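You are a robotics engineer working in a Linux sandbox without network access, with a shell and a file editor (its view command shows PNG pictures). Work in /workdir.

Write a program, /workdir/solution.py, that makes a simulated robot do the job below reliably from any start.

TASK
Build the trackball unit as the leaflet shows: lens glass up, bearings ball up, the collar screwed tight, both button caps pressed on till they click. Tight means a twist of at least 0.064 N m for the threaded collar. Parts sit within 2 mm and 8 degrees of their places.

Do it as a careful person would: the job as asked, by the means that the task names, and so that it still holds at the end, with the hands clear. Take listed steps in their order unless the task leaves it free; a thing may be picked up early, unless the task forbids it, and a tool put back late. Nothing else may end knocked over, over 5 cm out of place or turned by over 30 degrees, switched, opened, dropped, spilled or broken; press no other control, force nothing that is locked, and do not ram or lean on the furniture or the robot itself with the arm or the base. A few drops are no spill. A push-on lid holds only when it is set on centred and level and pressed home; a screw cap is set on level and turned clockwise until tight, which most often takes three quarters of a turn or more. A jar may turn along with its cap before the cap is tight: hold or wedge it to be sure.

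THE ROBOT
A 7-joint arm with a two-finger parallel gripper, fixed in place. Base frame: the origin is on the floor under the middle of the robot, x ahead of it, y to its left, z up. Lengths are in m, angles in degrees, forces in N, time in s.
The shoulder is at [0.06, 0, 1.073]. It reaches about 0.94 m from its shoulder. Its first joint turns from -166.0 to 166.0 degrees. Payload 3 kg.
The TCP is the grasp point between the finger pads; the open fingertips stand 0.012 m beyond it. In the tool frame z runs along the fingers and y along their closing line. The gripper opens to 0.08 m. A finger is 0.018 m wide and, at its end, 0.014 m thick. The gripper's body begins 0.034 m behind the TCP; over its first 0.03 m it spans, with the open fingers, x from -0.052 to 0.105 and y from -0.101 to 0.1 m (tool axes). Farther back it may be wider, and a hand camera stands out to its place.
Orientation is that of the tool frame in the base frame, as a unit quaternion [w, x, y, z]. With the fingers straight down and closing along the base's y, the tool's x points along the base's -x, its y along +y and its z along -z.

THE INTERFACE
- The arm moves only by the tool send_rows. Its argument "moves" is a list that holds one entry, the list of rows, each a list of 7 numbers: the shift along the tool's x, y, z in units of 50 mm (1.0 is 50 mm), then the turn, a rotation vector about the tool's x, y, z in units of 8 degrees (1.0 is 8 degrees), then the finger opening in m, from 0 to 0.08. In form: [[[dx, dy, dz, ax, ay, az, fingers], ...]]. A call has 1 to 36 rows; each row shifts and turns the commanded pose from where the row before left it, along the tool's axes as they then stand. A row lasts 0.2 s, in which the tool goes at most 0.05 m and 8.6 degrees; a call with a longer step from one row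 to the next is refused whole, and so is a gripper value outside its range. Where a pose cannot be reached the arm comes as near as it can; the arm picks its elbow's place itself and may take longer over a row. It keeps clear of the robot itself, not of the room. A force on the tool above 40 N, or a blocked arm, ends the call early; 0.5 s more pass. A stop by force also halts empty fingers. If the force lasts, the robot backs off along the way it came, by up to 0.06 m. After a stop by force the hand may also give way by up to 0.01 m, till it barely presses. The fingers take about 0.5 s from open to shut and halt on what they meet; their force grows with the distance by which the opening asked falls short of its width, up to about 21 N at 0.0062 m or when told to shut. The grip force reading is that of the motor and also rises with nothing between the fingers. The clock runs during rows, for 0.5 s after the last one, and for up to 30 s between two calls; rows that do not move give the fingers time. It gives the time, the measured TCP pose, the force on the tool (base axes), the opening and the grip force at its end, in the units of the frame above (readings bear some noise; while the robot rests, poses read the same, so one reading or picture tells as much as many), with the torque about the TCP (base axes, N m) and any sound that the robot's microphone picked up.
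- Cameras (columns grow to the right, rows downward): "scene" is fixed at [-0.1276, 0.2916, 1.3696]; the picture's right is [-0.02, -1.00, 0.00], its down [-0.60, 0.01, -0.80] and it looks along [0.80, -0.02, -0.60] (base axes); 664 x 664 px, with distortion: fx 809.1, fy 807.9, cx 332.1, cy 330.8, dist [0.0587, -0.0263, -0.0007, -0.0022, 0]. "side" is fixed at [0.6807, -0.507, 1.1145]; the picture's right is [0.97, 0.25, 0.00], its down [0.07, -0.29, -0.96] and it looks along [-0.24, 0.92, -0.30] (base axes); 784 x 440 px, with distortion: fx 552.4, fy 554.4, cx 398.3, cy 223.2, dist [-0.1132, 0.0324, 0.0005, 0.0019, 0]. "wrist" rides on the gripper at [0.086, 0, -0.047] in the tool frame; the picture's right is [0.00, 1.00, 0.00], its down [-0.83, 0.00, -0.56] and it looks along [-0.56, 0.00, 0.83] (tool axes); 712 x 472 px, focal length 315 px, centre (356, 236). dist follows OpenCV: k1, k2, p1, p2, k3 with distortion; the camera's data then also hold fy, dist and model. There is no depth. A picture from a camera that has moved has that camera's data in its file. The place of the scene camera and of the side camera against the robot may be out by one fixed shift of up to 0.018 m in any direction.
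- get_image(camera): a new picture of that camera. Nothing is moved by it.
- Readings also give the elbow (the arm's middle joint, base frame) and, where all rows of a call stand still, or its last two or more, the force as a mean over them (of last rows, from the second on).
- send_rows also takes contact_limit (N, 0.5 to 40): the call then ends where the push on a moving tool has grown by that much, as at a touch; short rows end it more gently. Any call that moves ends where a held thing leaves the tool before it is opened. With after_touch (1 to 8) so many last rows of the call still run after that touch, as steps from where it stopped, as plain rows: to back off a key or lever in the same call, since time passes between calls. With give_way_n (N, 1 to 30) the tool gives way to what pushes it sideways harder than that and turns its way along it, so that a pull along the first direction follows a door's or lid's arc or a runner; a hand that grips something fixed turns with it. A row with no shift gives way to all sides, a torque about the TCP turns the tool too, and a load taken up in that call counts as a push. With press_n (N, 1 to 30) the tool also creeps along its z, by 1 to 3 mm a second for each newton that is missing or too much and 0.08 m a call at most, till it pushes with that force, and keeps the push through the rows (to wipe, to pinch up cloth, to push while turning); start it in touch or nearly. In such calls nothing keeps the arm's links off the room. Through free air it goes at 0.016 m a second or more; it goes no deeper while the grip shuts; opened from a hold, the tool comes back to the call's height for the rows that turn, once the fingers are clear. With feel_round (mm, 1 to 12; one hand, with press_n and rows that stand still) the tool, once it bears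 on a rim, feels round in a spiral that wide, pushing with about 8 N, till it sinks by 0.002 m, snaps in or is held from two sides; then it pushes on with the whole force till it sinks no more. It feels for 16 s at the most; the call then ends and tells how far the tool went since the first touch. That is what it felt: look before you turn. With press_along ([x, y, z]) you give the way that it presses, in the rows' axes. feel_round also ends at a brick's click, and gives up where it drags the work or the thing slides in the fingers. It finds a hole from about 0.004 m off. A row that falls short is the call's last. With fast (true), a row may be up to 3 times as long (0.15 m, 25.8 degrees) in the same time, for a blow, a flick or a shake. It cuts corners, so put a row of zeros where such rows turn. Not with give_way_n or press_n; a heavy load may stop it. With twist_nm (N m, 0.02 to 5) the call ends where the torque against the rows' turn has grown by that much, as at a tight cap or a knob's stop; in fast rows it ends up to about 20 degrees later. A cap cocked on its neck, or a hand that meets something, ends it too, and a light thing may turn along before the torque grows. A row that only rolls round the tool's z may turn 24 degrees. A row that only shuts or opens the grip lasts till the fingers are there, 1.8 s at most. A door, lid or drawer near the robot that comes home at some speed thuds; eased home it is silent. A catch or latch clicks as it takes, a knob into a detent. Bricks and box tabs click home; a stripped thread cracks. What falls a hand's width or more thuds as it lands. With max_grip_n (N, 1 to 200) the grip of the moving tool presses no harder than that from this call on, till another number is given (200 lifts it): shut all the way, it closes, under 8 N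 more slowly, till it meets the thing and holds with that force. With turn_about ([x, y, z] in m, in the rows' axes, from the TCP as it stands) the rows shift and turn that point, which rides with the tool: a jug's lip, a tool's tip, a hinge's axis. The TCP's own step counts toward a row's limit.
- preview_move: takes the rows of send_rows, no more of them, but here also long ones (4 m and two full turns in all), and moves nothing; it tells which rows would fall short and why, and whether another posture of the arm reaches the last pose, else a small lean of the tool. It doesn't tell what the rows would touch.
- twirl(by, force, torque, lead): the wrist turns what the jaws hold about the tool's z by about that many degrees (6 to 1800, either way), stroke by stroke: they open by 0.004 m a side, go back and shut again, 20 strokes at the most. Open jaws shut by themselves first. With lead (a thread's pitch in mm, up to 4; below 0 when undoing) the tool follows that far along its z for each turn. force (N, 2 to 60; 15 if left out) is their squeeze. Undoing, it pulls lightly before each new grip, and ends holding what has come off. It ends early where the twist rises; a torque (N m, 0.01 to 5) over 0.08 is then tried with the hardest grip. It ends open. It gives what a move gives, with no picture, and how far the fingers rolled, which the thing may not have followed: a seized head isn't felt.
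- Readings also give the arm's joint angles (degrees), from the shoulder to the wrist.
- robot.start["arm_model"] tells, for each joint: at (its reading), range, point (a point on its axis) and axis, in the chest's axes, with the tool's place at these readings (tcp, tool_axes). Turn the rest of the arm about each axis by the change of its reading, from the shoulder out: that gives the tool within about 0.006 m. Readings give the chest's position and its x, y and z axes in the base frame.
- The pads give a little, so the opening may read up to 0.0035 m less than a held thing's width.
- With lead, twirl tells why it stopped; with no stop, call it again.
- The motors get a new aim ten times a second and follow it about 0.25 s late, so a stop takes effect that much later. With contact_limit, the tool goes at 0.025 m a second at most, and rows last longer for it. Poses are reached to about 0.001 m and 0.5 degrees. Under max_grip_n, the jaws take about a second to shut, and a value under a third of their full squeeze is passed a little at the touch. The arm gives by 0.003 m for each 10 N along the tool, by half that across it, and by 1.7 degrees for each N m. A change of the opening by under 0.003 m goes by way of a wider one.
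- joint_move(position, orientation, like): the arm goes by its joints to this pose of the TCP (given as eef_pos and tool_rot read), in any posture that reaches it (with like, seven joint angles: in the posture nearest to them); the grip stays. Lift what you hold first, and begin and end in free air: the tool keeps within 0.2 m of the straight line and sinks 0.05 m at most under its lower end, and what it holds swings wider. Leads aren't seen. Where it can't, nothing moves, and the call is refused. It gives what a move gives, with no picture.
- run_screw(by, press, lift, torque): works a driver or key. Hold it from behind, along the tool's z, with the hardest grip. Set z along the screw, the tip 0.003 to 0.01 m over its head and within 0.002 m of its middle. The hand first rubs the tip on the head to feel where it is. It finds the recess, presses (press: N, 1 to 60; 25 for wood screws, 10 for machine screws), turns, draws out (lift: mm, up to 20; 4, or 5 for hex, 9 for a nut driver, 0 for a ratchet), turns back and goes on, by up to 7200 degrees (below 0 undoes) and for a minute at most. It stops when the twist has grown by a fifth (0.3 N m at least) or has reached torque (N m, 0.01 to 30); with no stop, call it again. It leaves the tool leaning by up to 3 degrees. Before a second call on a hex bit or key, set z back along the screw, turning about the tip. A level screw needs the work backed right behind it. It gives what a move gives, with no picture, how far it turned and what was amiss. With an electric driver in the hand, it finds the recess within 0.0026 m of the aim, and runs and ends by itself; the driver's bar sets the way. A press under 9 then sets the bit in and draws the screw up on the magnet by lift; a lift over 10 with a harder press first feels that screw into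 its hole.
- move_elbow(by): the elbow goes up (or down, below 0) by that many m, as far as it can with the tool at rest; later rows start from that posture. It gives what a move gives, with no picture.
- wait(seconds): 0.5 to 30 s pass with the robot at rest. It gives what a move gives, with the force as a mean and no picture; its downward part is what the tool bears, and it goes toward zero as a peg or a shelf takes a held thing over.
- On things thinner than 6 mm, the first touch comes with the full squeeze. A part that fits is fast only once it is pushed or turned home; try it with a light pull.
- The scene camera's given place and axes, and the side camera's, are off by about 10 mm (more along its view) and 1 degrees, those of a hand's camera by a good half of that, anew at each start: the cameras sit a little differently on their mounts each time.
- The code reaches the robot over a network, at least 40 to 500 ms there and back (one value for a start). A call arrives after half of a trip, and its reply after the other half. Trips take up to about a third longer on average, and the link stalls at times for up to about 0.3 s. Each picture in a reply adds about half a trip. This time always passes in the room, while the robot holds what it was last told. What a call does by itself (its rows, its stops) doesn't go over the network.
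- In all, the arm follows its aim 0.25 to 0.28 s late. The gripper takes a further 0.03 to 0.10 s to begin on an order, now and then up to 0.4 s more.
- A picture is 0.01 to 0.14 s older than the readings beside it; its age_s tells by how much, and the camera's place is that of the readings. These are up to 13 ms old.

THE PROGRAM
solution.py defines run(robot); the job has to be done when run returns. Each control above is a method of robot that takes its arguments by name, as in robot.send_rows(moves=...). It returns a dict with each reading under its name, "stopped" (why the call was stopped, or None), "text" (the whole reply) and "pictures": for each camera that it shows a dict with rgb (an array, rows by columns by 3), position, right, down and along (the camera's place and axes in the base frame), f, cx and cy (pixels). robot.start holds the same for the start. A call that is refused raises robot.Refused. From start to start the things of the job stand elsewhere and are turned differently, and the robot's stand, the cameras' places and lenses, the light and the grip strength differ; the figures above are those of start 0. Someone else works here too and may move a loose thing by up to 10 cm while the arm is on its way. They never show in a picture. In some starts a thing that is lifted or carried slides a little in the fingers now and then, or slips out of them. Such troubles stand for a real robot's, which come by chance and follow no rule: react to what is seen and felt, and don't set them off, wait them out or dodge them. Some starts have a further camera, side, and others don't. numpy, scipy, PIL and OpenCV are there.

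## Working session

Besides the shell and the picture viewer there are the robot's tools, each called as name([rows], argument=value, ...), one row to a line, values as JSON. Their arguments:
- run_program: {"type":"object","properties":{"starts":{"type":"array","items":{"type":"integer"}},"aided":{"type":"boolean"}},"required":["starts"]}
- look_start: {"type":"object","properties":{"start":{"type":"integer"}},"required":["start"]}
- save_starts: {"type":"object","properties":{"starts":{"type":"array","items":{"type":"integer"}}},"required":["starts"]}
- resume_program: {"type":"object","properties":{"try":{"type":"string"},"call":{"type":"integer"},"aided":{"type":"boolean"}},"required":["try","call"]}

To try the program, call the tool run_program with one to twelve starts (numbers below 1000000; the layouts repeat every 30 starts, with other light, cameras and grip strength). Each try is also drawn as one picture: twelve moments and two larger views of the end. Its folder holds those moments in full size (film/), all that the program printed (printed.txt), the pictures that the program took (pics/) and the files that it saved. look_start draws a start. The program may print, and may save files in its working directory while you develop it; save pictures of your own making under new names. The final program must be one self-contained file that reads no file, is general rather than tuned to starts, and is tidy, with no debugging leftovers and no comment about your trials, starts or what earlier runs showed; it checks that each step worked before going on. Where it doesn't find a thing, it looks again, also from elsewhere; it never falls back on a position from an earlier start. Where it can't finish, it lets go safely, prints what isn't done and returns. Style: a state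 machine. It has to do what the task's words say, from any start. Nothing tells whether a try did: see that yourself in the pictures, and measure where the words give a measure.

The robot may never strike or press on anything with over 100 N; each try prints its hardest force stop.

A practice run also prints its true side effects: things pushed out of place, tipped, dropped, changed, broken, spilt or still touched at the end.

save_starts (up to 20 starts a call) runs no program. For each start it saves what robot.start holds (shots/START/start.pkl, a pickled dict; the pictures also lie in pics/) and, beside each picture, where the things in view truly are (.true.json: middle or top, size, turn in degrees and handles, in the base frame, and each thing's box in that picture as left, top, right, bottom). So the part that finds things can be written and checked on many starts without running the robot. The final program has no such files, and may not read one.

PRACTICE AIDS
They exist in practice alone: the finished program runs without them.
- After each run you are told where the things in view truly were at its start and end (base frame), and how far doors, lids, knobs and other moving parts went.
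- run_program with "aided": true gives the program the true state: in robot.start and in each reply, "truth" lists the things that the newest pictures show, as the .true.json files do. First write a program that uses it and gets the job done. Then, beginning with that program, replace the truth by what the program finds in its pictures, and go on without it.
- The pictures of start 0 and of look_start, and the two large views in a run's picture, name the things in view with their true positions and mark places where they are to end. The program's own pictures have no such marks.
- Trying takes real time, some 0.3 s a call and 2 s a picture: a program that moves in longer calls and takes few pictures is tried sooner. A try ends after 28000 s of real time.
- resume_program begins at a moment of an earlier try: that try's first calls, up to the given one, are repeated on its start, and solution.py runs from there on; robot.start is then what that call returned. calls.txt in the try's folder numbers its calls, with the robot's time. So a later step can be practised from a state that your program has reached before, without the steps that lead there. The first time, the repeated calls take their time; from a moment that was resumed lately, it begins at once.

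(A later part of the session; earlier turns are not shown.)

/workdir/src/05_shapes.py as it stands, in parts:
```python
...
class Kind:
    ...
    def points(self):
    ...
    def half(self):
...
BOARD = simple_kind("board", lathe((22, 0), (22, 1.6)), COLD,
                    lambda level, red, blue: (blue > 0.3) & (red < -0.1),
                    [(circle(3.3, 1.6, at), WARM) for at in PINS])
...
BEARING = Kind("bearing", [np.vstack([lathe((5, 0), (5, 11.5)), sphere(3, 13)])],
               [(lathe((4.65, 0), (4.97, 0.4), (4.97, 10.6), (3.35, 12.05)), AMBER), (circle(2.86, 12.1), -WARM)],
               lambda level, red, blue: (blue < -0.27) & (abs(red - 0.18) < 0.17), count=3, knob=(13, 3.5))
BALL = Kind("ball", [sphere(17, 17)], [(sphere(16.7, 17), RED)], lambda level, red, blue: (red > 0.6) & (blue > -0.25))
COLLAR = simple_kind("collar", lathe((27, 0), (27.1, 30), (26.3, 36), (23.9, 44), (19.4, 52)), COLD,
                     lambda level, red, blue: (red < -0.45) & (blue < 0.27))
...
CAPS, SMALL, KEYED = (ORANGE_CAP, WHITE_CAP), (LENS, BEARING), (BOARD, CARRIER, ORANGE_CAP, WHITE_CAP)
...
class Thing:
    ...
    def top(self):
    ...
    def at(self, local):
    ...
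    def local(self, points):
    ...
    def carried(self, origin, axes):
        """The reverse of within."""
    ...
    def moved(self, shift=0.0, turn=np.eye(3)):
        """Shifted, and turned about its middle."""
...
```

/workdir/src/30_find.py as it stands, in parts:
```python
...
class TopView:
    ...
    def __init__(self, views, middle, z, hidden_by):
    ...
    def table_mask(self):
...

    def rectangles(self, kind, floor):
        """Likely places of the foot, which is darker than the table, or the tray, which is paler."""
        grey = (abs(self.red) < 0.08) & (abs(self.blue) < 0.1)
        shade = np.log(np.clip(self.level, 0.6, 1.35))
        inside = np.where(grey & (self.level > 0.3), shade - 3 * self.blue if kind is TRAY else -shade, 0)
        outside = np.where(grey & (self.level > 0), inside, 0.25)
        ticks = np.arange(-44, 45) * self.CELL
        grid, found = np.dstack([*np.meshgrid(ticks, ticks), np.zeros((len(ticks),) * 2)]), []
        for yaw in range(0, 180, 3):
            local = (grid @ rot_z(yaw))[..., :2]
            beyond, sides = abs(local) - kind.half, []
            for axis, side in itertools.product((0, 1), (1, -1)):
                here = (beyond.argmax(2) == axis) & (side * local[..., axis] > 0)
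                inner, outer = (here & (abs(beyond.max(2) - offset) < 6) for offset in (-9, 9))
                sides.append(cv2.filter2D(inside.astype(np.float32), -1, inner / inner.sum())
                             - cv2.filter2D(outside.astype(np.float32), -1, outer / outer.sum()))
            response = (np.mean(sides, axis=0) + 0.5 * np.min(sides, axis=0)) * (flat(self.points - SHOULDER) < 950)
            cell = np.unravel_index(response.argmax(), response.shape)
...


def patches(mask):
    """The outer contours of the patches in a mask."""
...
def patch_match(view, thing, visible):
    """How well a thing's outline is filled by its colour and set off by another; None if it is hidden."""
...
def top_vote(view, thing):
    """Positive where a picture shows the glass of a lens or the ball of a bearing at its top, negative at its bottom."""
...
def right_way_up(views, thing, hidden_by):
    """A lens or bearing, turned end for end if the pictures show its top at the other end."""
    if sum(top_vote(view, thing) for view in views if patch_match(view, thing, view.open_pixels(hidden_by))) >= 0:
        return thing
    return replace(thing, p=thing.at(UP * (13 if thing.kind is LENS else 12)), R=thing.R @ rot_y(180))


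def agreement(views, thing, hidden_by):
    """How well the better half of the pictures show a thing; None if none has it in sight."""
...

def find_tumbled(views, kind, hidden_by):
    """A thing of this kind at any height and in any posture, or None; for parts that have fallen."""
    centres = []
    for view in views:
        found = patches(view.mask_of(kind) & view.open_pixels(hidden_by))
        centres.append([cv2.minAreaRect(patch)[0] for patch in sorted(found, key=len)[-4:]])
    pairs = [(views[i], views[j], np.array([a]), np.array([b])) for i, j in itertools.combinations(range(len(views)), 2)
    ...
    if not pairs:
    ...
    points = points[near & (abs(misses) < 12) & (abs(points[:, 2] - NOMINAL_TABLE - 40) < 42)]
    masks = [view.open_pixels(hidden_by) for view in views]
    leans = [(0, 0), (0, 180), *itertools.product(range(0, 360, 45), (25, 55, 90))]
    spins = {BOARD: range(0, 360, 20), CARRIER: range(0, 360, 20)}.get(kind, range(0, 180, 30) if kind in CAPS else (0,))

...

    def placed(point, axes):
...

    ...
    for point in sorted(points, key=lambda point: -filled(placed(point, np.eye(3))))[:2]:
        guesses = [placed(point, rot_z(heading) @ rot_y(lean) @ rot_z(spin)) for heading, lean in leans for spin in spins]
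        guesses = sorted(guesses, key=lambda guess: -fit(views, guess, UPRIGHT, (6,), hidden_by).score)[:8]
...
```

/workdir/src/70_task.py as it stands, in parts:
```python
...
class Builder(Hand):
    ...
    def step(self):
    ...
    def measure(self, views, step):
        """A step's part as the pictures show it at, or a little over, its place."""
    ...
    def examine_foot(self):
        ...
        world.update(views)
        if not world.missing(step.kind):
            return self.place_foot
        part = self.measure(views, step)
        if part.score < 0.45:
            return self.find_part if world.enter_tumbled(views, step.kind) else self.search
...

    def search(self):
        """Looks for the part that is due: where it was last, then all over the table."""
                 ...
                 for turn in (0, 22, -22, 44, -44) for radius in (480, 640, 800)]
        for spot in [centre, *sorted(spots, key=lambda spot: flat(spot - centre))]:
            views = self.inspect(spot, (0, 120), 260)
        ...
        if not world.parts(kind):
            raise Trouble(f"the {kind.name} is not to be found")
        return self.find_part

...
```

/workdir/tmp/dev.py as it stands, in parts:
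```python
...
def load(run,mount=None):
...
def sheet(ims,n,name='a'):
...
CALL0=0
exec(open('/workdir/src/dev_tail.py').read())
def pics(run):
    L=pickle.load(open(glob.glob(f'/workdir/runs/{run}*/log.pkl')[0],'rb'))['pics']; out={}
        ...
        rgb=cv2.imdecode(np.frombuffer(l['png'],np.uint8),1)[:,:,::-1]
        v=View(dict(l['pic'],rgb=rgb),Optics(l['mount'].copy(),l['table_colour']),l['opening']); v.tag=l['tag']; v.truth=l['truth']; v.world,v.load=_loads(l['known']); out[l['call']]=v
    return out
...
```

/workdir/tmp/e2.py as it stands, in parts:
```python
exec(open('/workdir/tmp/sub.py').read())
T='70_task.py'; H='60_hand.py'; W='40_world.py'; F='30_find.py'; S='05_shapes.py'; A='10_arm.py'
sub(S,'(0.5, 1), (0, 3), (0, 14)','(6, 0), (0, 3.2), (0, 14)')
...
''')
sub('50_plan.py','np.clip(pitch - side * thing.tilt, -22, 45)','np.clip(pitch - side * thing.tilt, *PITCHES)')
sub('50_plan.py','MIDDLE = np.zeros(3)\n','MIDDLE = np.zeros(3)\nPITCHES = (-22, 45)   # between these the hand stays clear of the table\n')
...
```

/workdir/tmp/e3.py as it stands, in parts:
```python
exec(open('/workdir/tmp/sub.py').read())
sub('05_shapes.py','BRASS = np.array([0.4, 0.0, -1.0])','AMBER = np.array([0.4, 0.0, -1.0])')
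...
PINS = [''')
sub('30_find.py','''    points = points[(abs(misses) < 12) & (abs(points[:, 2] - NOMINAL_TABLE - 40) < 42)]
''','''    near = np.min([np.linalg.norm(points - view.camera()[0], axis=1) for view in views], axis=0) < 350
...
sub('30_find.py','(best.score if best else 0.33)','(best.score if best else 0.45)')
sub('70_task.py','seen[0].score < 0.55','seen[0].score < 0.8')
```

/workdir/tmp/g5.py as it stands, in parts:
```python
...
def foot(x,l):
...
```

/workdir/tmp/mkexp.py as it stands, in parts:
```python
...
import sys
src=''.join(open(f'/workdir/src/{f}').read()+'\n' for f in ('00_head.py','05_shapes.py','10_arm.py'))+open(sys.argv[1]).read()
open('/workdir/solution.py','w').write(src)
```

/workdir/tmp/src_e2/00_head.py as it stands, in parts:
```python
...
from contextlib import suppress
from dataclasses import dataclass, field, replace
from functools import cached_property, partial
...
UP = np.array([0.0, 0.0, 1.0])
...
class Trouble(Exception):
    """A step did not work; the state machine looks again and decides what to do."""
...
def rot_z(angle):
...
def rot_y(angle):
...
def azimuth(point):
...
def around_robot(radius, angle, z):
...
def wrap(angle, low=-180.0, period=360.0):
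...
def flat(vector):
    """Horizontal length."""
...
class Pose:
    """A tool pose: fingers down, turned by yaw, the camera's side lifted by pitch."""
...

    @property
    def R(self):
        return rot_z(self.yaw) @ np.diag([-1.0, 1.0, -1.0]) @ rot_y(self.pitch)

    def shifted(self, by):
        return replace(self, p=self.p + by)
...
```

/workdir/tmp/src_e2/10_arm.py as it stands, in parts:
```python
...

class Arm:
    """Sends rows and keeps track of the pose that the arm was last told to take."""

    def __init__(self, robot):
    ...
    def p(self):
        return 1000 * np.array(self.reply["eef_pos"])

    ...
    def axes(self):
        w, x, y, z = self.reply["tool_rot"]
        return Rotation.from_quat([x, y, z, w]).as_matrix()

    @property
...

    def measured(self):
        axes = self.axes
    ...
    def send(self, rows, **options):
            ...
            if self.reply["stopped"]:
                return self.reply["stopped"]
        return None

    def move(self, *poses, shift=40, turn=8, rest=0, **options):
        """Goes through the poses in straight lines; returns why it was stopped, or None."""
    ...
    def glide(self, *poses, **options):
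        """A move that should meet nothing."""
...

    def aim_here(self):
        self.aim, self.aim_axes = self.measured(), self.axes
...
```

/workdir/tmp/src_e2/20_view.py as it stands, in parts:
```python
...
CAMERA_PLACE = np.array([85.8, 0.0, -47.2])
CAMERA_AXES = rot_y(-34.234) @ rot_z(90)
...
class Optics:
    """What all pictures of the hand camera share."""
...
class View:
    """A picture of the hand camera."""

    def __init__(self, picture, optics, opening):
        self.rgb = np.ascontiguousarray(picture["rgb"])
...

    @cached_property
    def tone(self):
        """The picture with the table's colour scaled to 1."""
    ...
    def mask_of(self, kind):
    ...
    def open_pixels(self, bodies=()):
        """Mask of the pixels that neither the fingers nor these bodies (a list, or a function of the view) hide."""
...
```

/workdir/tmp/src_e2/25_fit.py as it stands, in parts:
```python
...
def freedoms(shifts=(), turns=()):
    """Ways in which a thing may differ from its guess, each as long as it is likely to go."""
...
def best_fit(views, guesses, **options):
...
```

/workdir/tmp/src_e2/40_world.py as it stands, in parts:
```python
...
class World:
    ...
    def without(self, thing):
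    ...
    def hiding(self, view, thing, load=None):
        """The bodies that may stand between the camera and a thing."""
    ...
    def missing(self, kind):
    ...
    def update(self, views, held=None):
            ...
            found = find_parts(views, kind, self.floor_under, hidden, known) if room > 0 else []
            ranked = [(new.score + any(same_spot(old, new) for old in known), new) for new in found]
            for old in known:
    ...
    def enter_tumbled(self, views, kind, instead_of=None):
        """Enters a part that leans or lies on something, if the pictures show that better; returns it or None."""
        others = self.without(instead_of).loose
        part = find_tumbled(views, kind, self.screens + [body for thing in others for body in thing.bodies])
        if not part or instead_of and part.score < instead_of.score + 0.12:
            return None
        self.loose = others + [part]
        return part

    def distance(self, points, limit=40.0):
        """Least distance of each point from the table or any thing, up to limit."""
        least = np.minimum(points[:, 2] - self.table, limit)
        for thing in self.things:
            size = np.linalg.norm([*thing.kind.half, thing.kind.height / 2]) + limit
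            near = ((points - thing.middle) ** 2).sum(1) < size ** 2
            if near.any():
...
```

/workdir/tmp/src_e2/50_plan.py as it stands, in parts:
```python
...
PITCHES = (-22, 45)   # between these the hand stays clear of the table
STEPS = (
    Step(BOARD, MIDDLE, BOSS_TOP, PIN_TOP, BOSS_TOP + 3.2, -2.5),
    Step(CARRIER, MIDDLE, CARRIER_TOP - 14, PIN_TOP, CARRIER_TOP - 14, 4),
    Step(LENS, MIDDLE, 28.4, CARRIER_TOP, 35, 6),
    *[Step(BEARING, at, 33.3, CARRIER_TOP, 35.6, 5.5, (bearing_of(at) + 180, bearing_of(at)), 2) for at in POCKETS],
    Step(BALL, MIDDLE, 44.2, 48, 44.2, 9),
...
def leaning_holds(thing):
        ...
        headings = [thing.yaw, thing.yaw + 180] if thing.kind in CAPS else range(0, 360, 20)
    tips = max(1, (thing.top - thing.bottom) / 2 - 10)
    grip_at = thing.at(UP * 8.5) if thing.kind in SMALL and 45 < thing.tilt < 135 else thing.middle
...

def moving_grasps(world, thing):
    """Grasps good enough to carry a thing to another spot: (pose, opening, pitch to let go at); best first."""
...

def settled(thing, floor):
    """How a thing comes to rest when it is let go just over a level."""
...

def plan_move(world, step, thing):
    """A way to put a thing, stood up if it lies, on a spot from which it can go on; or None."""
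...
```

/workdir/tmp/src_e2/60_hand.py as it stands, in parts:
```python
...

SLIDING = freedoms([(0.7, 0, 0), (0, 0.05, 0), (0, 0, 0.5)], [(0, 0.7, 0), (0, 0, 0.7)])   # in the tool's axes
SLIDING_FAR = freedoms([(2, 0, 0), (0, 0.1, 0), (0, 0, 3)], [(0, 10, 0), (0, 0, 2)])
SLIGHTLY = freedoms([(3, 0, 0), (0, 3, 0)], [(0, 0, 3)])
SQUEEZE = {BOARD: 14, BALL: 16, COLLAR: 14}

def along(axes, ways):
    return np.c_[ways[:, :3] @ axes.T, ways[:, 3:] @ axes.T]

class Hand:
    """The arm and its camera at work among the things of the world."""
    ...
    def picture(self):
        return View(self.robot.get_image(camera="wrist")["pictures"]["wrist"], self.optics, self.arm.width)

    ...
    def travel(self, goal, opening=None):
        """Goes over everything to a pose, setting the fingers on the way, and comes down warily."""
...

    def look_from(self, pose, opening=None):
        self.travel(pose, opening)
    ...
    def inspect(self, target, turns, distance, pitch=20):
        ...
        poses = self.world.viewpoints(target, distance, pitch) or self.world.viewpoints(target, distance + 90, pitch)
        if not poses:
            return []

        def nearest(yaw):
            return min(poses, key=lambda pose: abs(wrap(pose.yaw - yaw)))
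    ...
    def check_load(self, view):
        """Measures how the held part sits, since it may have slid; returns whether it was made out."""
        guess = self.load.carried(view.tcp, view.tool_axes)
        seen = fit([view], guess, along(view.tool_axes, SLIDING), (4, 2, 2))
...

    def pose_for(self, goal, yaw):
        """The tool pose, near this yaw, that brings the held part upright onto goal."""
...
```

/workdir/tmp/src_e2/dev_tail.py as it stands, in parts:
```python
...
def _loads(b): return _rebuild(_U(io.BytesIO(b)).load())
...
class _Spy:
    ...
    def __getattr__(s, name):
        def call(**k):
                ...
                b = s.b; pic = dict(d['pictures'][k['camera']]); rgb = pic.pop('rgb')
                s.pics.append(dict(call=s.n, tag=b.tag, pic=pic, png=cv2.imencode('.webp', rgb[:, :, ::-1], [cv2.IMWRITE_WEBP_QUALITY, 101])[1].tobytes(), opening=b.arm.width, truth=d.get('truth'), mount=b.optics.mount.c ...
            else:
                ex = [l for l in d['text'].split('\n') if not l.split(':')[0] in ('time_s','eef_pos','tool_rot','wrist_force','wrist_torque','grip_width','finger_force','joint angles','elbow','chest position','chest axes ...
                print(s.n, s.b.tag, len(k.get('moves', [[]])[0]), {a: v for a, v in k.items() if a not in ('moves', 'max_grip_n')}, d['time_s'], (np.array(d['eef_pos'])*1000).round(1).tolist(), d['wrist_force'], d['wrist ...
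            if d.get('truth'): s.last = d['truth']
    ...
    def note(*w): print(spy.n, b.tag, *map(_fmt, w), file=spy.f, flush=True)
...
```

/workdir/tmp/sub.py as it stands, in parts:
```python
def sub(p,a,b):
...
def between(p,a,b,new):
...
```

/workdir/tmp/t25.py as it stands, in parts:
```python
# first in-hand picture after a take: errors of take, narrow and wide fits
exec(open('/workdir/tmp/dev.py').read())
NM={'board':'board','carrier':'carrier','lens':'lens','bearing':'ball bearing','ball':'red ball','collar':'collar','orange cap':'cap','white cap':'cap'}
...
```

View /workdir/start0/pics/000_scene.png

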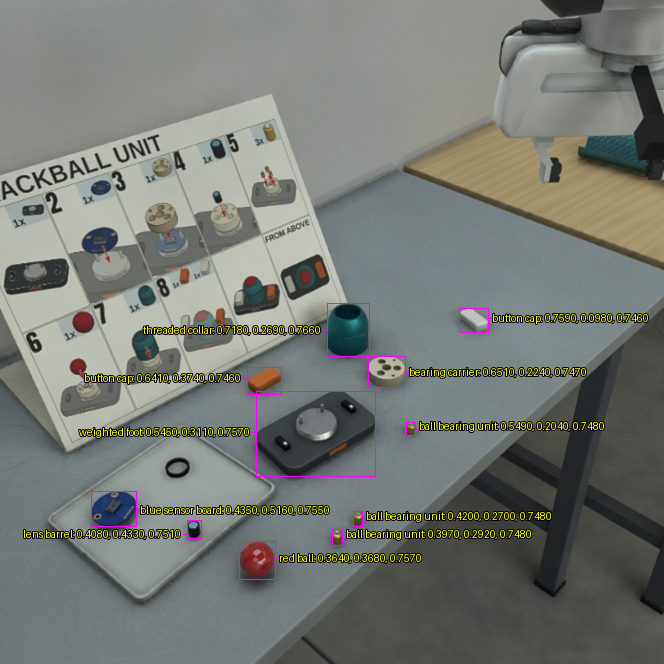

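```bash
cd /workdir; cp -r src tmp/src_023; cat > tmp/e9.py <<'EOF'
exec(open('/workdir/tmp/sub.py').read())
# A: the tool's pose comes from the readings
between('20_view.py','    def __init__(self, picture, optics, opening):','    @cached_property\n    def tone','''    def __init__(self, reply, optics):
        picture = reply["pictures"]["wrist"]
        self.rgb = np.ascontiguousarray(picture["rgb"])
        self.focal = picture["f"]
        self.centre = np.array([picture["cx"], picture["cy"]])
        self.given_place = 1000 * np.asarray(picture["position"], float)
        self.given_axes = Rotation.from_matrix(
            np.array([picture["right"], picture["down"], picture["along"]]).T).as_matrix()
        self.tcp, self.tool_axes = tool_place(reply), tool_axes(reply)
        self.opening = 1000 * reply["grip_width"]
        self.optics = optics
        self.masks = {}

    def in_tool_frame(self):
        """The same picture, for things that ride with the tool."""
        view = copy(self)
        view.given_place = (self.given_place - self.tcp) @ self.tool_axes
        view.given_axes = self.tool_axes.T @ self.given_axes
        view.tcp, view.tool_axes = np.zeros(3), np.eye(3)
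        return view

''')
sub('00_head.py','from dataclasses import','from copy import copy\nfrom dataclasses import')
sub('10_arm.py','''

class Arm:''','''

def tool_place(reply):
    return 1000 * np.array(reply["eef_pos"])


def tool_axes(reply):
    w, x, y, z = reply["tool_rot"]
    return Rotation.from_quat([x, y, z, w]).as_matrix()


class Arm:''')
sub('10_arm.py','return 1000 * np.array(self.reply["eef_pos"])','return tool_place(self.reply)')
sub('10_arm.py','''        w, x, y, z = self.reply["tool_rot"]
        return Rotation.from_quat([x, y, z, w]).as_matrix()
''','''        return tool_axes(self.reply)
''')
sub('60_hand.py','View(self.robot.get_image(camera="wrist")["pictures"]["wrist"], self.optics, self.arm.width)','View(self.robot.get_image(camera="wrist"), self.optics)')
# B: posture
sub('10_arm.py','''                return self.reply["stopped"]
''','''                return self.reply["stopped"]
            if "out of reach" in self.reply["text"]:
                return "a pose is out of reach"
''')
sub('10_arm.py','''    def measured(self):''','''    @property
    def elbow_lean(self):
        return abs(self.reply["joint angles"][2])

    def measured(self):''')
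sub('10_arm.py','''    def aim_here(self):''','''    def raise_elbow(self):
        """Brings the elbow back over the line from the shoulder to the tool."""
        self.reply = self.robot.joint_move(position=self.reply["eef_pos"], orientation=self.reply["tool_rot"],
                                           like=[float(azimuth(self.p)), 10, 0, 120, 0, 55, 0])
        self.aim_here()

    def aim_here(self):''')
sub('60_hand.py','''    def look_from(self''','''    def straighten(self):
        """Rights the arm if its elbow has drifted to one side, where it loses reach."""
        if self.arm.elbow_lean > 45:
            heading = azimuth(self.arm.p)
            self.travel(Pose(around_robot(480, heading, self.world.table + 260), heading))
            self.arm.raise_elbow()

    def look_from(self''')
sub('60_hand.py','''        if not poses:
            return []
''','''        if not poses:
            return []
        self.straighten()
''')
# D: the load
between('60_hand.py','SLIDING = ','SLIGHTLY','''SLIDING = freedoms([(0.5, 0, 0), (0, 0.05, 0), (0, 0, 1.5)], [(0, 0.7, 0), (0, 0, 0.7)])   # in the tool's axes
SWINGING = freedoms([(1, 0, 0), (0, 0.05, 0), (0, 0, 2)], [(0, 10, 0), (0, 0, 1)])
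''')
between('60_hand.py','def along(','class Hand','''def fit_load(views, load):
    """The held part fitted where it was, and wherever it may have slid or swung to."""
    views = [view.in_tool_frame() for view in views]
    guesses = [load.moved(UP * z) for z in (0, 2, 4, 7, -2, -5)]
    guesses += [load.moved(turn=rot_y(angle)) for angle in (-35, -20, 20, 35)]
    return fit(views, load, SLIDING, (4, 2, 2)), best_fit(views, guesses, ways=SWINGING, reaches=(4, 3, 2, 2))


''')
between('60_hand.py','        guess = self.load.carried(view.tcp','    def pose_for','''        arm, here = self.arm, self.arm.aim
        if arm.width < 3:
            raise Trouble(f"the {self.load.kind.name} has left the fingers")
        steady, slid = fit_load([view], self.load)
        self.note(" load", steady.score, slid.score, slid.p - steady.p, slid.tilt)
        if slid.score > steady.score + 0.08:
            # What lies behind the part may feign its outline, so a slide must show against another background too.
            arm.glide(here.shifted(45 * UP), shift=8, rest=2)
            steady, slid = fit_load([view, self.picture()], self.load)
            self.note(" load again", steady.score, slid.score, slid.p - steady.p, slid.tilt)
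            arm.glide(here, shift=8, rest=2)
        seen = slid if slid.score > steady.score + 0.08 else steady
        if seen.score > 0.4:
            self.load = seen
        return seen.score > 0.4

''')
# F, G
sub('30_find.py','''    if sum(top_vote(view, thing) for view in views if patch_match(view, thing, view.open_pixels(hidden_by))) >= 0:
        return thing
''','''    votes = [top_vote(view, thing) for view in views if patch_match(view, thing, view.open_pixels(hidden_by))]
    if thing.kind is BEARING and abs(thing.tilt - 90) > 60:
        votes = [90 - thing.tilt]   # it cannot stand on its ball
    if sum(votes) >= 0:
        return thing
''')
between('50_plan.py','    tips = max(1, (thing.top','def moving_grasps','''    low = max(1, (thing.top - thing.bottom) / 2 - 10)
    grip_at = thing.at(UP * 8.5) if thing.kind in SMALL and 45 < thing.tilt < 135 else thing.middle
    for heading, side, pitch, more in itertools.product(headings, (1, -1), (-22, -10, 0, 10, 20, 30, 45), (0, 2, 4)):
        yaw, end = heading + 90 - 90 * side, np.clip(pitch - side * thing.tilt, *PITCHES)
        left = thing.tilt - abs(end - pitch)
        if left < 27 or (thing.tilt > 135 and left < 117):
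            yield abs(pitch) / 10 + abs(end) / 20 + left / 5 + 2 * more - side - 60, grip_at, low + more, yaw, pitch, 0, end
        if thing.tilt > 45:
            yield abs(pitch) / 5 + 2 * more, thing.middle, low + more, yaw, pitch, 0, pitch


''')
EOF
python3 tmp/e9.py
python3 - <<'EOF'
import re
p='/workdir/src/dev_tail.py'; s=open(p).read()
s=s.replace("opening=b.arm.width, truth","opening=b.arm.width, reply={a: d[a] for a in ('eef_pos','tool_rot','grip_width')}, truth")
s=s.replace("d['grip_width'], d['finger_force'], ex,","d['grip_width'], d['finger_force'], 'j3', d['joint angles'][2], ex,")
open(p,'w').write(s)
p='/workdir/tmp/dev.py'; s=open(p).read()
s=s.replace("v=View(dict(l['pic'],rgb=rgb),Optics(l['mount'].copy(),l['table_colour']),l['opening'])","v=View(dict(l.get('reply') or fake(l['pic'],l['opening']),pictures=dict(wrist=dict(l['pic'],rgb=rgb))),Optics(l['mount'].copy(),l['table_colour']))")
s=s.replace("def pics(run):","""def fake(pic,opening):
    A=Rotation.from_matrix(np.array([pic['right'],pic['down'],pic['along']]).T).as_matrix()@CAMERA_AXES.T; q=Rotation.from_matrix(A).as_quat()
    return dict(eef_pos=np.array(pic['position'])-A@CAMERA_PLACE/1000,tool_rot=[q[3],*q[:3]],grip_width=opening/1000)
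def pics(run):""")
open(p,'w').write(s)
EOF
cat > tmp/t24.py <<'EOF'
# in-hand check against the truth
exec(open('/workdir/tmp/dev.py').read())
NM={'board':'board','carrier':'carrier','lens':'lens','bearing':'ball bearing','ball':'red ball','collar':'collar','orange cap':'cap','white cap':'cap'}
stat={}
for d in sorted(glob.glob(f'/workdir/runs/{sys.argv[1]}*')):
    if d.endswith('023_start77'): continue
    P=pics(d.split('/')[-1])
    for c,v in P.items():
        if not v.load or v.tag.split(':')[0] not in ('insert','put_aside','pick'): continue
        k=v.load.kind; T=[t for t in v.truth or [] if NM.get(k.name,'xx') in t['name']]
        if not T: continue
        t=min(T,key=lambda t:np.linalg.norm(np.array(t['centre'])*1000-v.tcp)); tc=(np.array(t['centre'])*1000-v.tcp)@v.tool_axes
        if np.linalg.norm(tc)>30: continue
        a,b=fit_load([v],v.load); doubt=b.score>a.score+0.08
        mid=lambda l: l.at(UP*(2.35 if k is BOARD else k.height/2))
        e0=mid(v.load)-tc; e1=mid(a)-tc; e2=mid(b)-tc; t0,t1,t2=(x.carried(v.tcp,v.tool_axes).tilt for x in (v.load,a,b))
        stat.setdefault(k.name,[]).append([*e1,a.score,doubt])
        if max(np.linalg.norm(e0),np.linalg.norm(e1))>2 or doubt or a.score<0.4 or (k is not BALL and abs(t1-t['tilt'])>7):
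            print(d[-2:],c,v.tag[:16],e0.round(1),e1.round(1),e2.round(1),f'tilt {t0:.0f}>{t1:.0f},{t2:.0f}/{t["tilt"]} s {a.score:.2f} {b.score:.2f}','doubt' if doubt else '')
for k,a in stat.items(): a=np.array(a); print(k,len(a),'median',np.median(a,0),'mad',1.5*np.median(abs(a-np.median(a,0)),0),'doubt',a[:,4].sum())
EOF
python3 tmp/t24.py '02[13]'
```

```text
61 159 pick:lens2 [ 1.2 -0.1 -0.8] [ 0.9 -0.1 -1.3] [ 1.  -0.1 -2.2] tilt 23>23,30/24 s 0.65 0.76 doubt
61 198 insert:bearing3 [-0.3 -0.  -0.9] [-0.4 -0.  -1.2] [-0.4 -0.  -1.2] tilt 1>1,2/0 s 0.73 0.88 doubt
61 227 insert:bearing4 [-0.5 -0.3 -1.1] [-0.6 -0.3 -1.2] [-0.2 -0.3 -1.5] tilt 0>0,2/0 s 0.81 0.90 doubt
61 410 insert:white cap [ 0.3 -0.1 -0.2] [-0.1 -0.1  0.2] [ 0.7 -0.2 -0.6] tilt 0>1,2/0 s 0.52 0.70 doubt
63 120 insert:bearing3 [ 0.2 -0.4 -0.2] [ 0.1 -0.4 -0.6] [ 0.4 -0.4 -0.9] tilt 0>0,2/0 s 0.76 0.90 doubt
63 155 insert:bearing4 [ 0.3 -0.3  0.1] [ 0.1 -0.3 -0.7] [ 0.1 -0.3 -0.7] tilt 1>1,2/2 s 0.82 0.96 doubt
63 184 insert:bearing5 [-0.8 -0.5 -0.1] [-0.8 -0.5  0.1] [-0.6 -0.5 -0.1] tilt 0>0,3/0 s 0.75 0.90 doubt
64 321 insert:white cap [-0.4 -0.  -0.6] [-0.7 -0.  -0.1] [-1.8 -0.   0.6] tilt 0>1,3/0 s 0.62 0.71 doubt
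66 88 put_aside:lens2 [-0.4 -0.6  0.9] [-0.4 -0.6  0.4] [-0.4 -0.6  0.6] tilt 0>0,20/0 s 0.11 0.25 doubt
67 117 pick:bearing3 [0.1 0.3 0.1] [ 0.1  0.3 -0.4] [ 0.1  0.3 -0.3] tilt 0>0,43/0 s 0.73 0.83 doubt
67 134 insert:bearing3 [-0.   0.1  0.3] [-0.2  0.1  0. ] [-0.1  0.1 -0. ] tilt 0>0,2/0 s 0.76 0.95 doubt
67 155 insert:bearing4 [0.1 0.4 0.4] [-0.   0.4 -0.1] [-0.1  0.4 -0.2] tilt 0>0,3/0 s 0.76 0.98 doubt
68 173 insert:bearing4 [0.1 0.  0. ] [ 0.1  0.  -0.5] [ 0.3  0.  -0.7] tilt 0>0,2/0 s 0.70 0.79 doubt
68 235 insert:ball6 [-1.1 -0.4 -0.2] [-0.9 -0.4 -0. ] [-0.2 -0.4 -0.6] tilt 0>1,8/4 s 0.47 0.56 doubt
69 82 insert:board0 [-0.1  0.2  8.6] [-0.1  0.2  8.5] [-0.3  0.2  6.5] tilt 0>0,0/25 s 0.12 0.19 
69 85 put_aside:board0 [ 0.6 -0.5  8.9] [ 0.6 -0.5  8.9] [ 0.4 -0.5  7.1] tilt 0>0,2/25 s 0.12 0.16 
70 174 pick:bearing4 [-0.7 -0.1  0.2] [-0.5 -0.1  0.4] [-0.8 -0.2  0.6] tilt 0>0,38/0 s 0.65 0.84 doubt
72 157 insert:bearing3 [-0.7  0.2 -0.3] [-0.8  0.2 -0.3] [-1.   0.2 -0.2] tilt 0>0,1/0 s 0.85 0.96 doubt
72 215 insert:bearing5 [ 0.2 -0.2  0.7] [ 0.1 -0.2  0. ] [ 0.1 -0.2  0.1] tilt 0>0,2/1 s 0.73 0.84 doubt
72 241 insert:ball6 [-0.1  0.1  0. ] [ 0.5  0.1 -0.2] [0.  0.1 1.1] tilt 1>1,1/0 s 0.44 0.56 doubt
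72 358 pick:white cap9 [ 1.2  0.1 -0.4] [ 0.7  0.1 -0.2] [ 0.8  0.1 -0.9] tilt 0>1,1/0 s 0.39 0.57 doubt
72 374 insert:white cap [ 0.7 -0.3  0.4] [ 0.1 -0.3  0.7] [-1.3 -0.3  1.4] tilt 0>1,2/0 s 0.60 0.71 doubt
73 63 insert:board0 [0.3 0.4 3.3] [0.2 0.4 3.1] [0.6 0.4 2.4] tilt 0>0,16/10 s 0.19 0.20 
73 66 put_aside:board0 [0.2 0.3 3.1] [0.2 0.3 3. ] [-0.1  0.3  4.3] tilt 0>0,2/10 s 0.18 0.18 
73 168 insert:bearing3 [-0.4 -0.5 -1. ] [-0.3 -0.5 -0.5] [-0.2 -0.5 -0.6] tilt 0>0,3/0 s 0.70 0.85 doubt
74 214 insert:bearing4 [-0.7 -0.3  0.3] [-0.7 -0.3  0.1] [-0.4 -0.3 -0.2] tilt 0>0,2/0 s 0.67 0.86 doubt
74 245 insert:bearing4 [ 1.4 -0.1 -3.1] [ 1.5 -0.1 -2.6] [ 1.5 -0.1 -1.4] tilt 0>0,34/21 s 0.49 0.92 doubt
74 276 insert:bearing4 [ 3.1 -0.2 -3.8] [ 3.1 -0.2 -4.1] [ 3.  -0.2 -4.1] tilt 0>0,0/36 s 0.87 0.87 
74 310 insert:bearing4 [ 3.4 -0.  -4.2] [ 3.3 -0.  -5. ] [ 3.1 -0.  -5.1] tilt 0>0,2/38 s 0.69 0.78 doubt
74 348 put_aside:bearin [ 2.7  0.1 -3.4] [ 2.7  0.1 -3.9] [ 3.2  0.1 -2.3] tilt 0>0,44/43 s 0.35 0.71 doubt
74 373 insert:bearing4 [-0.3  0.4 -0.2] [-0.2  0.4 -0.6] [ 0.   0.4 -0.7] tilt 0>0,2/0 s 0.84 0.94 doubt
74 400 pick:bearing5 [ 5.  -0.5 -2.2] [ 5.  -0.5 -2.2] [ 5.2 -0.5 -2.3] tilt 23>23,20/157 s 0.53 0.90 doubt
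74 417 pick:bearing5 [-4.   0.2 -0.4] [-3.9  0.2 -0.6] [-3.9  0.2 -0.6] tilt 90>90,125/91 s 0.55 0.75 doubt
74 436 pick:bearing5 [ 4.8  0.4 -2.3] [ 4.8  0.4 -2.4] [ 4.8  0.4 -2.3] tilt 23>23,20/157 s 0.56 0.88 doubt
74 453 pick:bearing5 [-4.5 -0.  -0.7] [-4.5 -0.  -0.5] [-4.6 -0.  -1. ] tilt 89>89,117/90 s 0.46 0.73 doubt
74 472 pick:bearing5 [ 0.  -0.3  0. ] [ 0.1 -0.3 -0.3] [ 0.2 -0.3 -0.2] tilt 23>23,29/23 s 0.37 0.89 doubt
75 181 pick:bearing5 [-3.1 -0.1 -3.1] [-3.1 -0.1 -3. ] [-3.1 -0.1 -3. ] tilt 23>23,26/157 s 0.65 0.83 doubt
75 243 pick:bearing5 [-3.2  0.1 -4.3] [-3.1  0.1 -2.8] [-2.9  0.1 -2.9] tilt 22>23,28/159 s 0.51 0.86 doubt
75 260 pick:bearing5 [-2.6 -0.1 -3.4] [-2.6 -0.1 -3.3] [-2.6 -0.1 -2.7] tilt 23>23,58/158 s 0.55 0.64 doubt
75 277 pick:bearing5 [-2.9  0.  -4.1] [-2.7  0.  -2.4] [-2.8  0.  -2.2] tilt 23>23,26/159 s 0.74 0.85 doubt
75 294 pick:bearing5 [-3.1  0.5 -3. ] [-3.   0.5 -2.9] [-3.   0.5 -2.9] tilt 23>23,26/157 s 0.64 0.76 doubt
75 311 pick:bearing5 [-2.7 -0.2 -2.7] [-2.6 -0.2 -2.6] [-2.9 -0.2 -2.4] tilt 24>24,28/156 s 0.48 0.84 doubt
75 328 pick:bearing5 [-3.1  0.1 -2.1] [-3.   0.1 -2.3] [-2.7  0.1 -2.5] tilt 24>24,26/157 s 0.65 0.75 doubt
76 155 insert:bearing4 [-0.2 -0.3 -0.2] [-0.2 -0.3 -1. ] [ 0.1 -0.3 -1.2] tilt 0>1,2/0 s 0.69 0.94 doubt
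76 181 insert:bearing5 [ 0.4  0.3 -0.6] [ 0.2  0.3 -1.1] [ 0.6  0.3 -1.5] tilt 0>0,3/1 s 0.80 0.97 doubt
76 323 insert:white cap [-0.3  0.  -0.3] [-0.3  0.   0.5] [-0.7  0.  -0.8] tilt 0>0,7/1 s 0.33 0.44 doubt
78 154 insert:bearing3 [ 0.4 -0.1 -0.5] [ 0.4 -0.1 -1.2] [ 0.4 -0.1 -1.2] tilt 0>0,2/0 s 0.80 0.90 doubt
78 202 pick:bearing4 [-0.3  0.4 -2.5] [-0.3  0.4 -1.7] [ 0.2  0.4 -0.9] tilt 25>25,55/40 s 0.28 0.67 doubt
78 226 pick:bearing4 [ 1.4  0.5 -2.6] [ 1.5  0.5 -2.2] [ 1.7  0.5 -1.8] tilt 25>25,58/38 s 0.31 0.78 doubt
78 264 insert:bearing4 [ 0.1 -0.5 -0.8] [-0.  -0.5 -1. ] [ 0.1 -0.5 -1. ] tilt 0>1,3/0 s 0.76 0.94 doubt
78 324 insert:bearing5 [-0.6 -0.1 -2.2] [-0.6 -0.1 -0.9] [-0.8 -0.1 -0.7] tilt 0>0,1/0 s 0.84 0.91 
78 460 insert:white cap [ 0.1  0.1 -0. ] [-0.4  0.1 -0.3] [-2.2  0.1  2.7] tilt 1>1,3/1 s 0.63 0.85 doubt
79 194 insert:bearing5 [0.1 0.5 0.2] [-0.   0.5 -0.3] [-0.   0.5 -0.4] tilt 1>1,2/1 s 0.82 0.95 doubt
79 337 insert:white cap [ 0.1  0.1 -0. ] [-0.4  0.1  0.2] [ 0.9  0.1 -0.9] tilt 0>1,3/0 s 0.68 0.79 doubt
80 141 insert:bearing3 [-0.2 -0.1  0.3] [-0.4 -0.1  0.2] [-0.3 -0.1  0. ] tilt 1>1,3/2 s 0.61 0.96 doubt
80 332 insert:white cap [-0.3  0.6 -0. ] [-0.5  0.6  0.2] [-1.4  0.6  0.8] tilt 0>1,2/0 s 0.72 0.80 doubt
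81 142 insert:bearing4 [-0.4 -0.1 -0.5] [-0.5 -0.1 -0.2] [-0.7 -0.1 -0. ] tilt 0>0,2/0 s 0.77 0.88 doubt
81 293 insert:white cap [ 0.4 -0.3  0.2] [ 0.3 -0.3  0.4] [-0.7 -0.3  1.2] tilt 0>0,2/0 s 0.67 0.75 doubt
82 183 pick:bearing5 [-1.  -0.4 -0.6] [-1.  -0.4 -0.7] [-1.  -0.4  0.5] tilt 23>23,28/23 s 0.27 0.76 doubt
82 337 insert:white cap [ 0.4 -0.9  0.1] [ 1.  -0.9 -0.3] [ 2.  -0.9 -1. ] tilt 1>1,2/1 s 0.70 0.82 doubt
83 176 insert:bearing4 [ 0.1  0.3 -0. ] [0.1 0.3 0. ] [0.3 0.3 0.8] tilt 0>0,17/1 s 0.64 0.80 doubt
83 179 put_aside:bearin [0.1 0.4 1.1] [0.1 0.4 1.2] [-0.   0.4  0.3] tilt 0>0,21/18 s 0.66 0.92 doubt
84 345 insert:white cap [ 0.8 -0.3  0.7] [ 0.4 -0.3  1. ] [ 1.7 -0.3 -0.1] tilt 0>1,2/0 s 0.60 0.76 doubt
85 119 insert:bearing3 [-0.6  0.2  0.8] [-0.6  0.2  0.3] [-1.1  0.2  6.7] tilt 0>0,1/0 s 0.57 0.87 doubt
85 210 insert:bearing3 [-0.6 -0.2  0.1] [-0.6 -0.2 -0.2] [-0.9 -0.2  1.4] tilt 1>1,16/1 s 0.50 0.64 doubt
85 213 put_aside:bearin [ 1.3 -0.3  0.2] [ 1.3 -0.3  0.1] [ 1.6 -0.3 -1.1] tilt 0>0,13/17 s 0.49 0.85 doubt
85 402 insert:bearing3 [-0.1 -0.1  0.1] [-0.1 -0.1 -0.6] [-0.  -0.1  0.6] tilt 1>1,17/0 s 0.59 0.74 doubt
85 405 put_aside:bearin [0.1 0.3 0.6] [0.1 0.3 0.7] [-0.2  0.3 -0.2] tilt 0>0,17/18 s 0.51 0.98 doubt
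85 433 put_aside:bearin [-0.7  0.2  0.3] [-0.8  0.2  0.2] [-0.5  0.2 -0.5] tilt 0>0,6/4 s 0.42 0.99 doubt
85 489 put_aside:bearin [-0.8  0.   0.6] [-0.9  0.   0.3] [-0.8  0.   0.3] tilt 1>1,2/2 s 0.80 0.95 doubt
86 107 insert:lens2 [ 0.4 -0.4  0.7] [ 0.  -0.4  0.6] [-0.6 -0.4  0.9] tilt 0>0,0/0 s 0.82 0.91 doubt
86 144 insert:bearing3 [-0.6  0.  -0.6] [-0.7  0.  -0.7] [-0.6  0.  -0.7] tilt 1>1,2/0 s 0.85 0.99 doubt
86 175 insert:bearing4 [-0.6  0.3 -0.3] [-0.7  0.3 -0.2] [-0.8  0.3 -0.2] tilt 0>0,2/0 s 0.85 0.94 doubt
87 110 insert:lens2 [0.7 0.2 1.1] [0.4 0.2 0.6] [-0.5  0.2  1.1] tilt 0>0,0/0 s 0.69 0.83 doubt
board 29 median [0.18 0.21 0.11 0.91 0.  ] mad [0.38 0.28 0.64 0.06 0.  ] doubt 0.0
carrier 26 median [ 0.46  0.08 -0.13  0.82  0.  ] mad [0.31 0.23 0.52 0.05 0.  ] doubt 0.0
lens 27 median [-0.35 -0.05  0.21  0.82  0.  ] mad [0.4  0.47 0.53 0.07 0.  ] doubt 4.0
bearing 99 median [-0.25  0.01 -0.26  0.77  1.  ] mad [0.53 0.37 0.62 0.13 0.  ] doubt 51.0
ball 21 median [ 0.2  -0.02 -0.31  0.66  0.  ] mad [0.38 0.19 0.3  0.08 0.  ] doubt 2.0
collar 21 median [-0.15  0.03  0.11  0.72  0.  ] mad [0.3  0.3  0.42 0.11 0.  ] doubt 0.0
orange cap 22 median [-0.23 -0.12  0.37  0.94  0.  ] mad [0.46 0.22 0.47 0.03 0.  ] doubt 0.0
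white cap 23 median [ 0.23 -0.11 -0.13  0.63  0.  ] mad [0.44 0.27 0.51 0.08 0.  ] doubt 11.0
```

```bash
cd /workdir; cat > tmp/e10.py <<'EOF'
exec(open('/workdir/tmp/sub.py').read())
between('60_hand.py','def fit_load(','class Hand','''def fit_load(views, load):
    """The held part as these pictures show it, and whether it has slid or swung far."""
    views = [view.in_tool_frame() for view in views]
    steady = fit(views, load, SLIDING, (4, 2, 2))
    guesses = [load.moved(UP * z) for z in (0, 2, 4, 7, -2, -5)]
    guesses += [load.moved(turn=rot_y(angle)) for angle in (-35, -20, 20, 35) if load.kind is not BALL]
    slid = best_fit(views, guesses, ways=SLIDING if load.kind is BALL else SWINGING, reaches=(4, 3, 2, 2))
    apart = np.linalg.norm(slid.at(load.kind.points) - steady.at(load.kind.points), axis=1).max()
    return (slid, True) if slid.score > steady.score + 0.1 and apart > 1.5 else (steady, False)


''')
between('60_hand.py','        steady, slid = fit_load([view], self.load)','        if seen.score > 0.4:','''        seen, slid = fit_load([view], self.load)
        self.note(" load", seen.score, slid, seen.p - self.load.p, seen.tilt)
        if slid or seen.score < 0.4:
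            # What lies behind the part may feign or hide its outline, so it is looked at against another background.
            arm.glide(here.shifted(45 * UP), shift=8, rest=2)
            views = [view, self.picture()]
            arm.glide(here, shift=8, rest=2)
            seen, slid = fit_load(views[0 if slid else 1:], self.load)
            self.note(" load again", seen.score, slid, seen.p - self.load.p, seen.tilt)
''')
# E: parts on the unit
sub('30_find.py','''def find_tumbled(views, kind, hidden_by):
    """A thing of this kind at any height and in any posture, or None; for parts that have fallen."""
''','''def find_tumbled(views, kind, masked, hiding):
    """A thing of this kind at any height and in any posture, or None; for parts that have fallen.

    It is not looked for on the masked bodies; hiding(view, thing) tells what may stand before it.
    """
''')
sub('30_find.py','''        found = patches(view.mask_of(kind) & view.open_pixels(hidden_by))
''','''        found = patches(view.mask_of(kind) & view.open_pixels(masked))
''')
sub('30_find.py','''    masks = [view.open_pixels(hidden_by) for view in views]
    leans =''','''    masks = [view.open_pixels(masked) for view in views]
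    leans =''')
between('30_find.py','        guesses = [placed(point, rot_z(heading)',None,'''        hidden_by = partial(hiding, thing=placed(point, np.eye(3)))
        guesses = [placed(point, rot_z(heading) @ rot_y(lean) @ rot_z(spin)) for heading, lean in leans for spin in spins]
        guesses = sorted(guesses, key=lambda guess: -fit(views, guess, UPRIGHT, (6,), hidden_by).score)[:8]
        thing = best_fit(views, guesses, ways=ANYHOW, reaches=(8, 5, 3, 2, 2), hidden_by=hidden_by)
        thing.score = agreement(views, thing, hidden_by) or 0
        if thing.score > (best.score if best else 0.45):
            best = right_way_up(views, thing, hidden_by) if kind in SMALL else thing
    return best
''')
between('40_world.py','        others = self.without(instead_of).loose','    def distance(self','''        others = self.without(instead_of)
        alike = [part for part in self.mounted if part.kind is kind]
        masked = [body for thing in [self.leaflet, *alike, *others.loose] for body in thing.bodies]
        part = find_tumbled(views, kind, masked, others.hiding)
        if not part or not self.top_view.on_table(part.p) or instead_of and part.score < instead_of.score + 0.12:
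            return None
        rim = part.at(kind.points)
        if replace(others, table=-np.inf).distance(rim).min() > 3 and abs(wrap(part.tilt, -45, 90)) < 25:
            part = replace(settled(part, self.table), score=part.score)   # there is nothing that it could lean on
        self.loose = others.loose + [part]
        return part

''')
sub('40_world.py','''            ranked = [(new.score''','''            found = [new for new in found if self.top_view.on_table(new.p)]
            ranked = [(new.score''')
sub('30_find.py','''    def rectangles(self''','''    @cached_property
    def table_outline(self):
        labels = ndimage.label(self.table_mask())[0]
        largest = labels == np.bincount(labels.ravel())[1:].argmax() + 1
        return cv2.convexHull(self.points[largest][:, :2].astype(np.float32))

    def on_table(self, point):
        return cv2.pointPolygonTest(self.table_outline, (float(point[0]), float(point[1])), True) > -30

    def rectangles(self''')
# settled belongs with the shapes
s=open('/workdir/src/50_plan.py').read(); i=s.index('def settled'); j=s.index('def plan_move'); txt=s[i:j]
open('/workdir/src/50_plan.py','w').write(s[:i]+s[j:])
open('/workdir/src/05_shapes.py','a').write('\n'+txt)
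s=open('/workdir/src/05_shapes.py').read(); import re; open('/workdir/src/05_shapes.py','w').write(re.sub(r'\n{4,}','\n\n\n',s))
# H
sub('70_task.py','''        if not world.missing(step.kind):
            return self.place_foot
        part = self.measure(views, step)
''','''        if not world.missing(step.kind):
            return self.place_foot if self.last_part_stays(views) else self.examine_foot
        part = self.measure(views, step)
''')
sub('70_task.py','''    def search(self):''','''    def last_part_stays(self, views):
        """Whether the part fitted last is still there; if it has been knocked or lifted off, it is due again."""
        world = self.world
        if not world.fitted or any(flat(part.middle - world.foot.p) < 25 + part.kind.half.max() for part in world.loose):
            return True
        last = STEPS[len(world.fitted) - 1]
        if last.kind in (COLLAR, *CAPS) or self.measure(views, last).score > 0.25:
            return True
        world.fitted.pop()
        self.last_seen = None
        return False

    def search(self):''')
sub('70_task.py','''        for spot in [centre, *sorted(spots, key''','''        for spot in [centre, *sorted(filter(world.top_view.on_table, spots), key''')
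sub('70_task.py','''            raise Trouble(f"the {kind.name} is not to be found")
        return self.find_part''','''            raise Trouble(f"the {kind.name} is not to be found")
        return self.examine_foot if self.setbacks > 1 else self.find_part''')
EOF
python3 tmp/e10.py; python3 mk.py
cat > tmp/t27.py <<'EOF'
exec(open('/workdir/tmp/dev.py').read())
ims=[]
for d in sorted(glob.glob('/workdir/runs/02[013]*')):
    L=pickle.load(open(d+'/log.pkl','rb')); top=_loads(L['top']); w=_loads(L['pics'][14]['known'])[0]
    o=top.table_outline; loc=w.leaflet.local(np.c_[o[:,0],np.zeros(len(o))])
    m=min(cv2.pointPolygonTest(o,(float(t.p[0]),float(t.p[1])),True) for t in w.loose)
    print(d[-2:],loc.min(0)[:2].round(),loc.max(0)[:2].round(),'area',round(cv2.contourArea(o)/1e4),'least margin',round(m))
    im=cv2.cvtColor((np.clip(top.level/1.5,0,1)*255).astype(np.uint8),cv2.COLOR_GRAY2BGR); im[top.table_mask(),1]+=30
    cv2.polylines(im,[((o[:,0]-top.points[0,0,:2])/3).astype(np.int32)],True,(0,0,255),2); ims.append(cv2.resize(im,(200,200),interpolation=cv2.INTER_AREA))
sheet(ims,7)
EOF
python3 tmp/t27.py
```

```text
102014Traceback (most recent call last):
  File "/workdir/tmp/t27.py", line 4, in <module>
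    L=pickle.load(open(d+'/log.pkl','rb')); top=_loads(L['top']); w=_loads(L['pics'][14]['known'])[0]
                  ~~~~^^^^^^^^^^^^^^^^^^^
FileNotFoundError: [Errno 2] No such file or directory: '/workdir/runs/020_start61/log.pkl'
```

View /workdir/tmp/a.png

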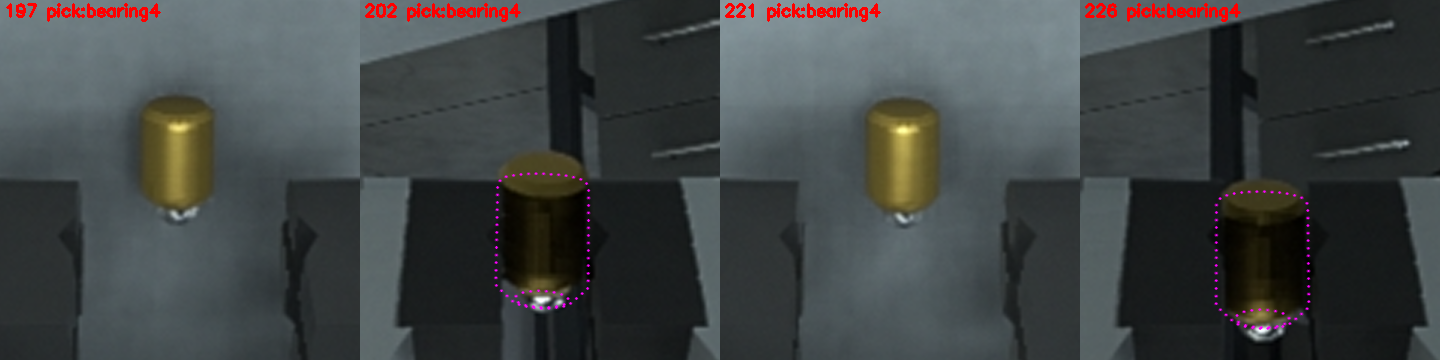

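```bash
cd /workdir; sed -i 's/02\[013\]/02[13]/' tmp/t27.py; python3 tmp/t27.py | awk '{print $1,$(NF-3),$NF}' | tr '\n' ';'
```

```text
61 59 104;63 81 178;64 74 49;66 58 37;67 58 82;68 57 78;69 79 53;70 73 68;72 61 45;73 57 95;74 66 40;75 57 33;76 64 49;77 72 46;78 57 47;79 80 104;80 57 34;81 75 148;82 70 67;83 59 58;84 67 46;85 60 68;86 70 54;87 62 37;
```

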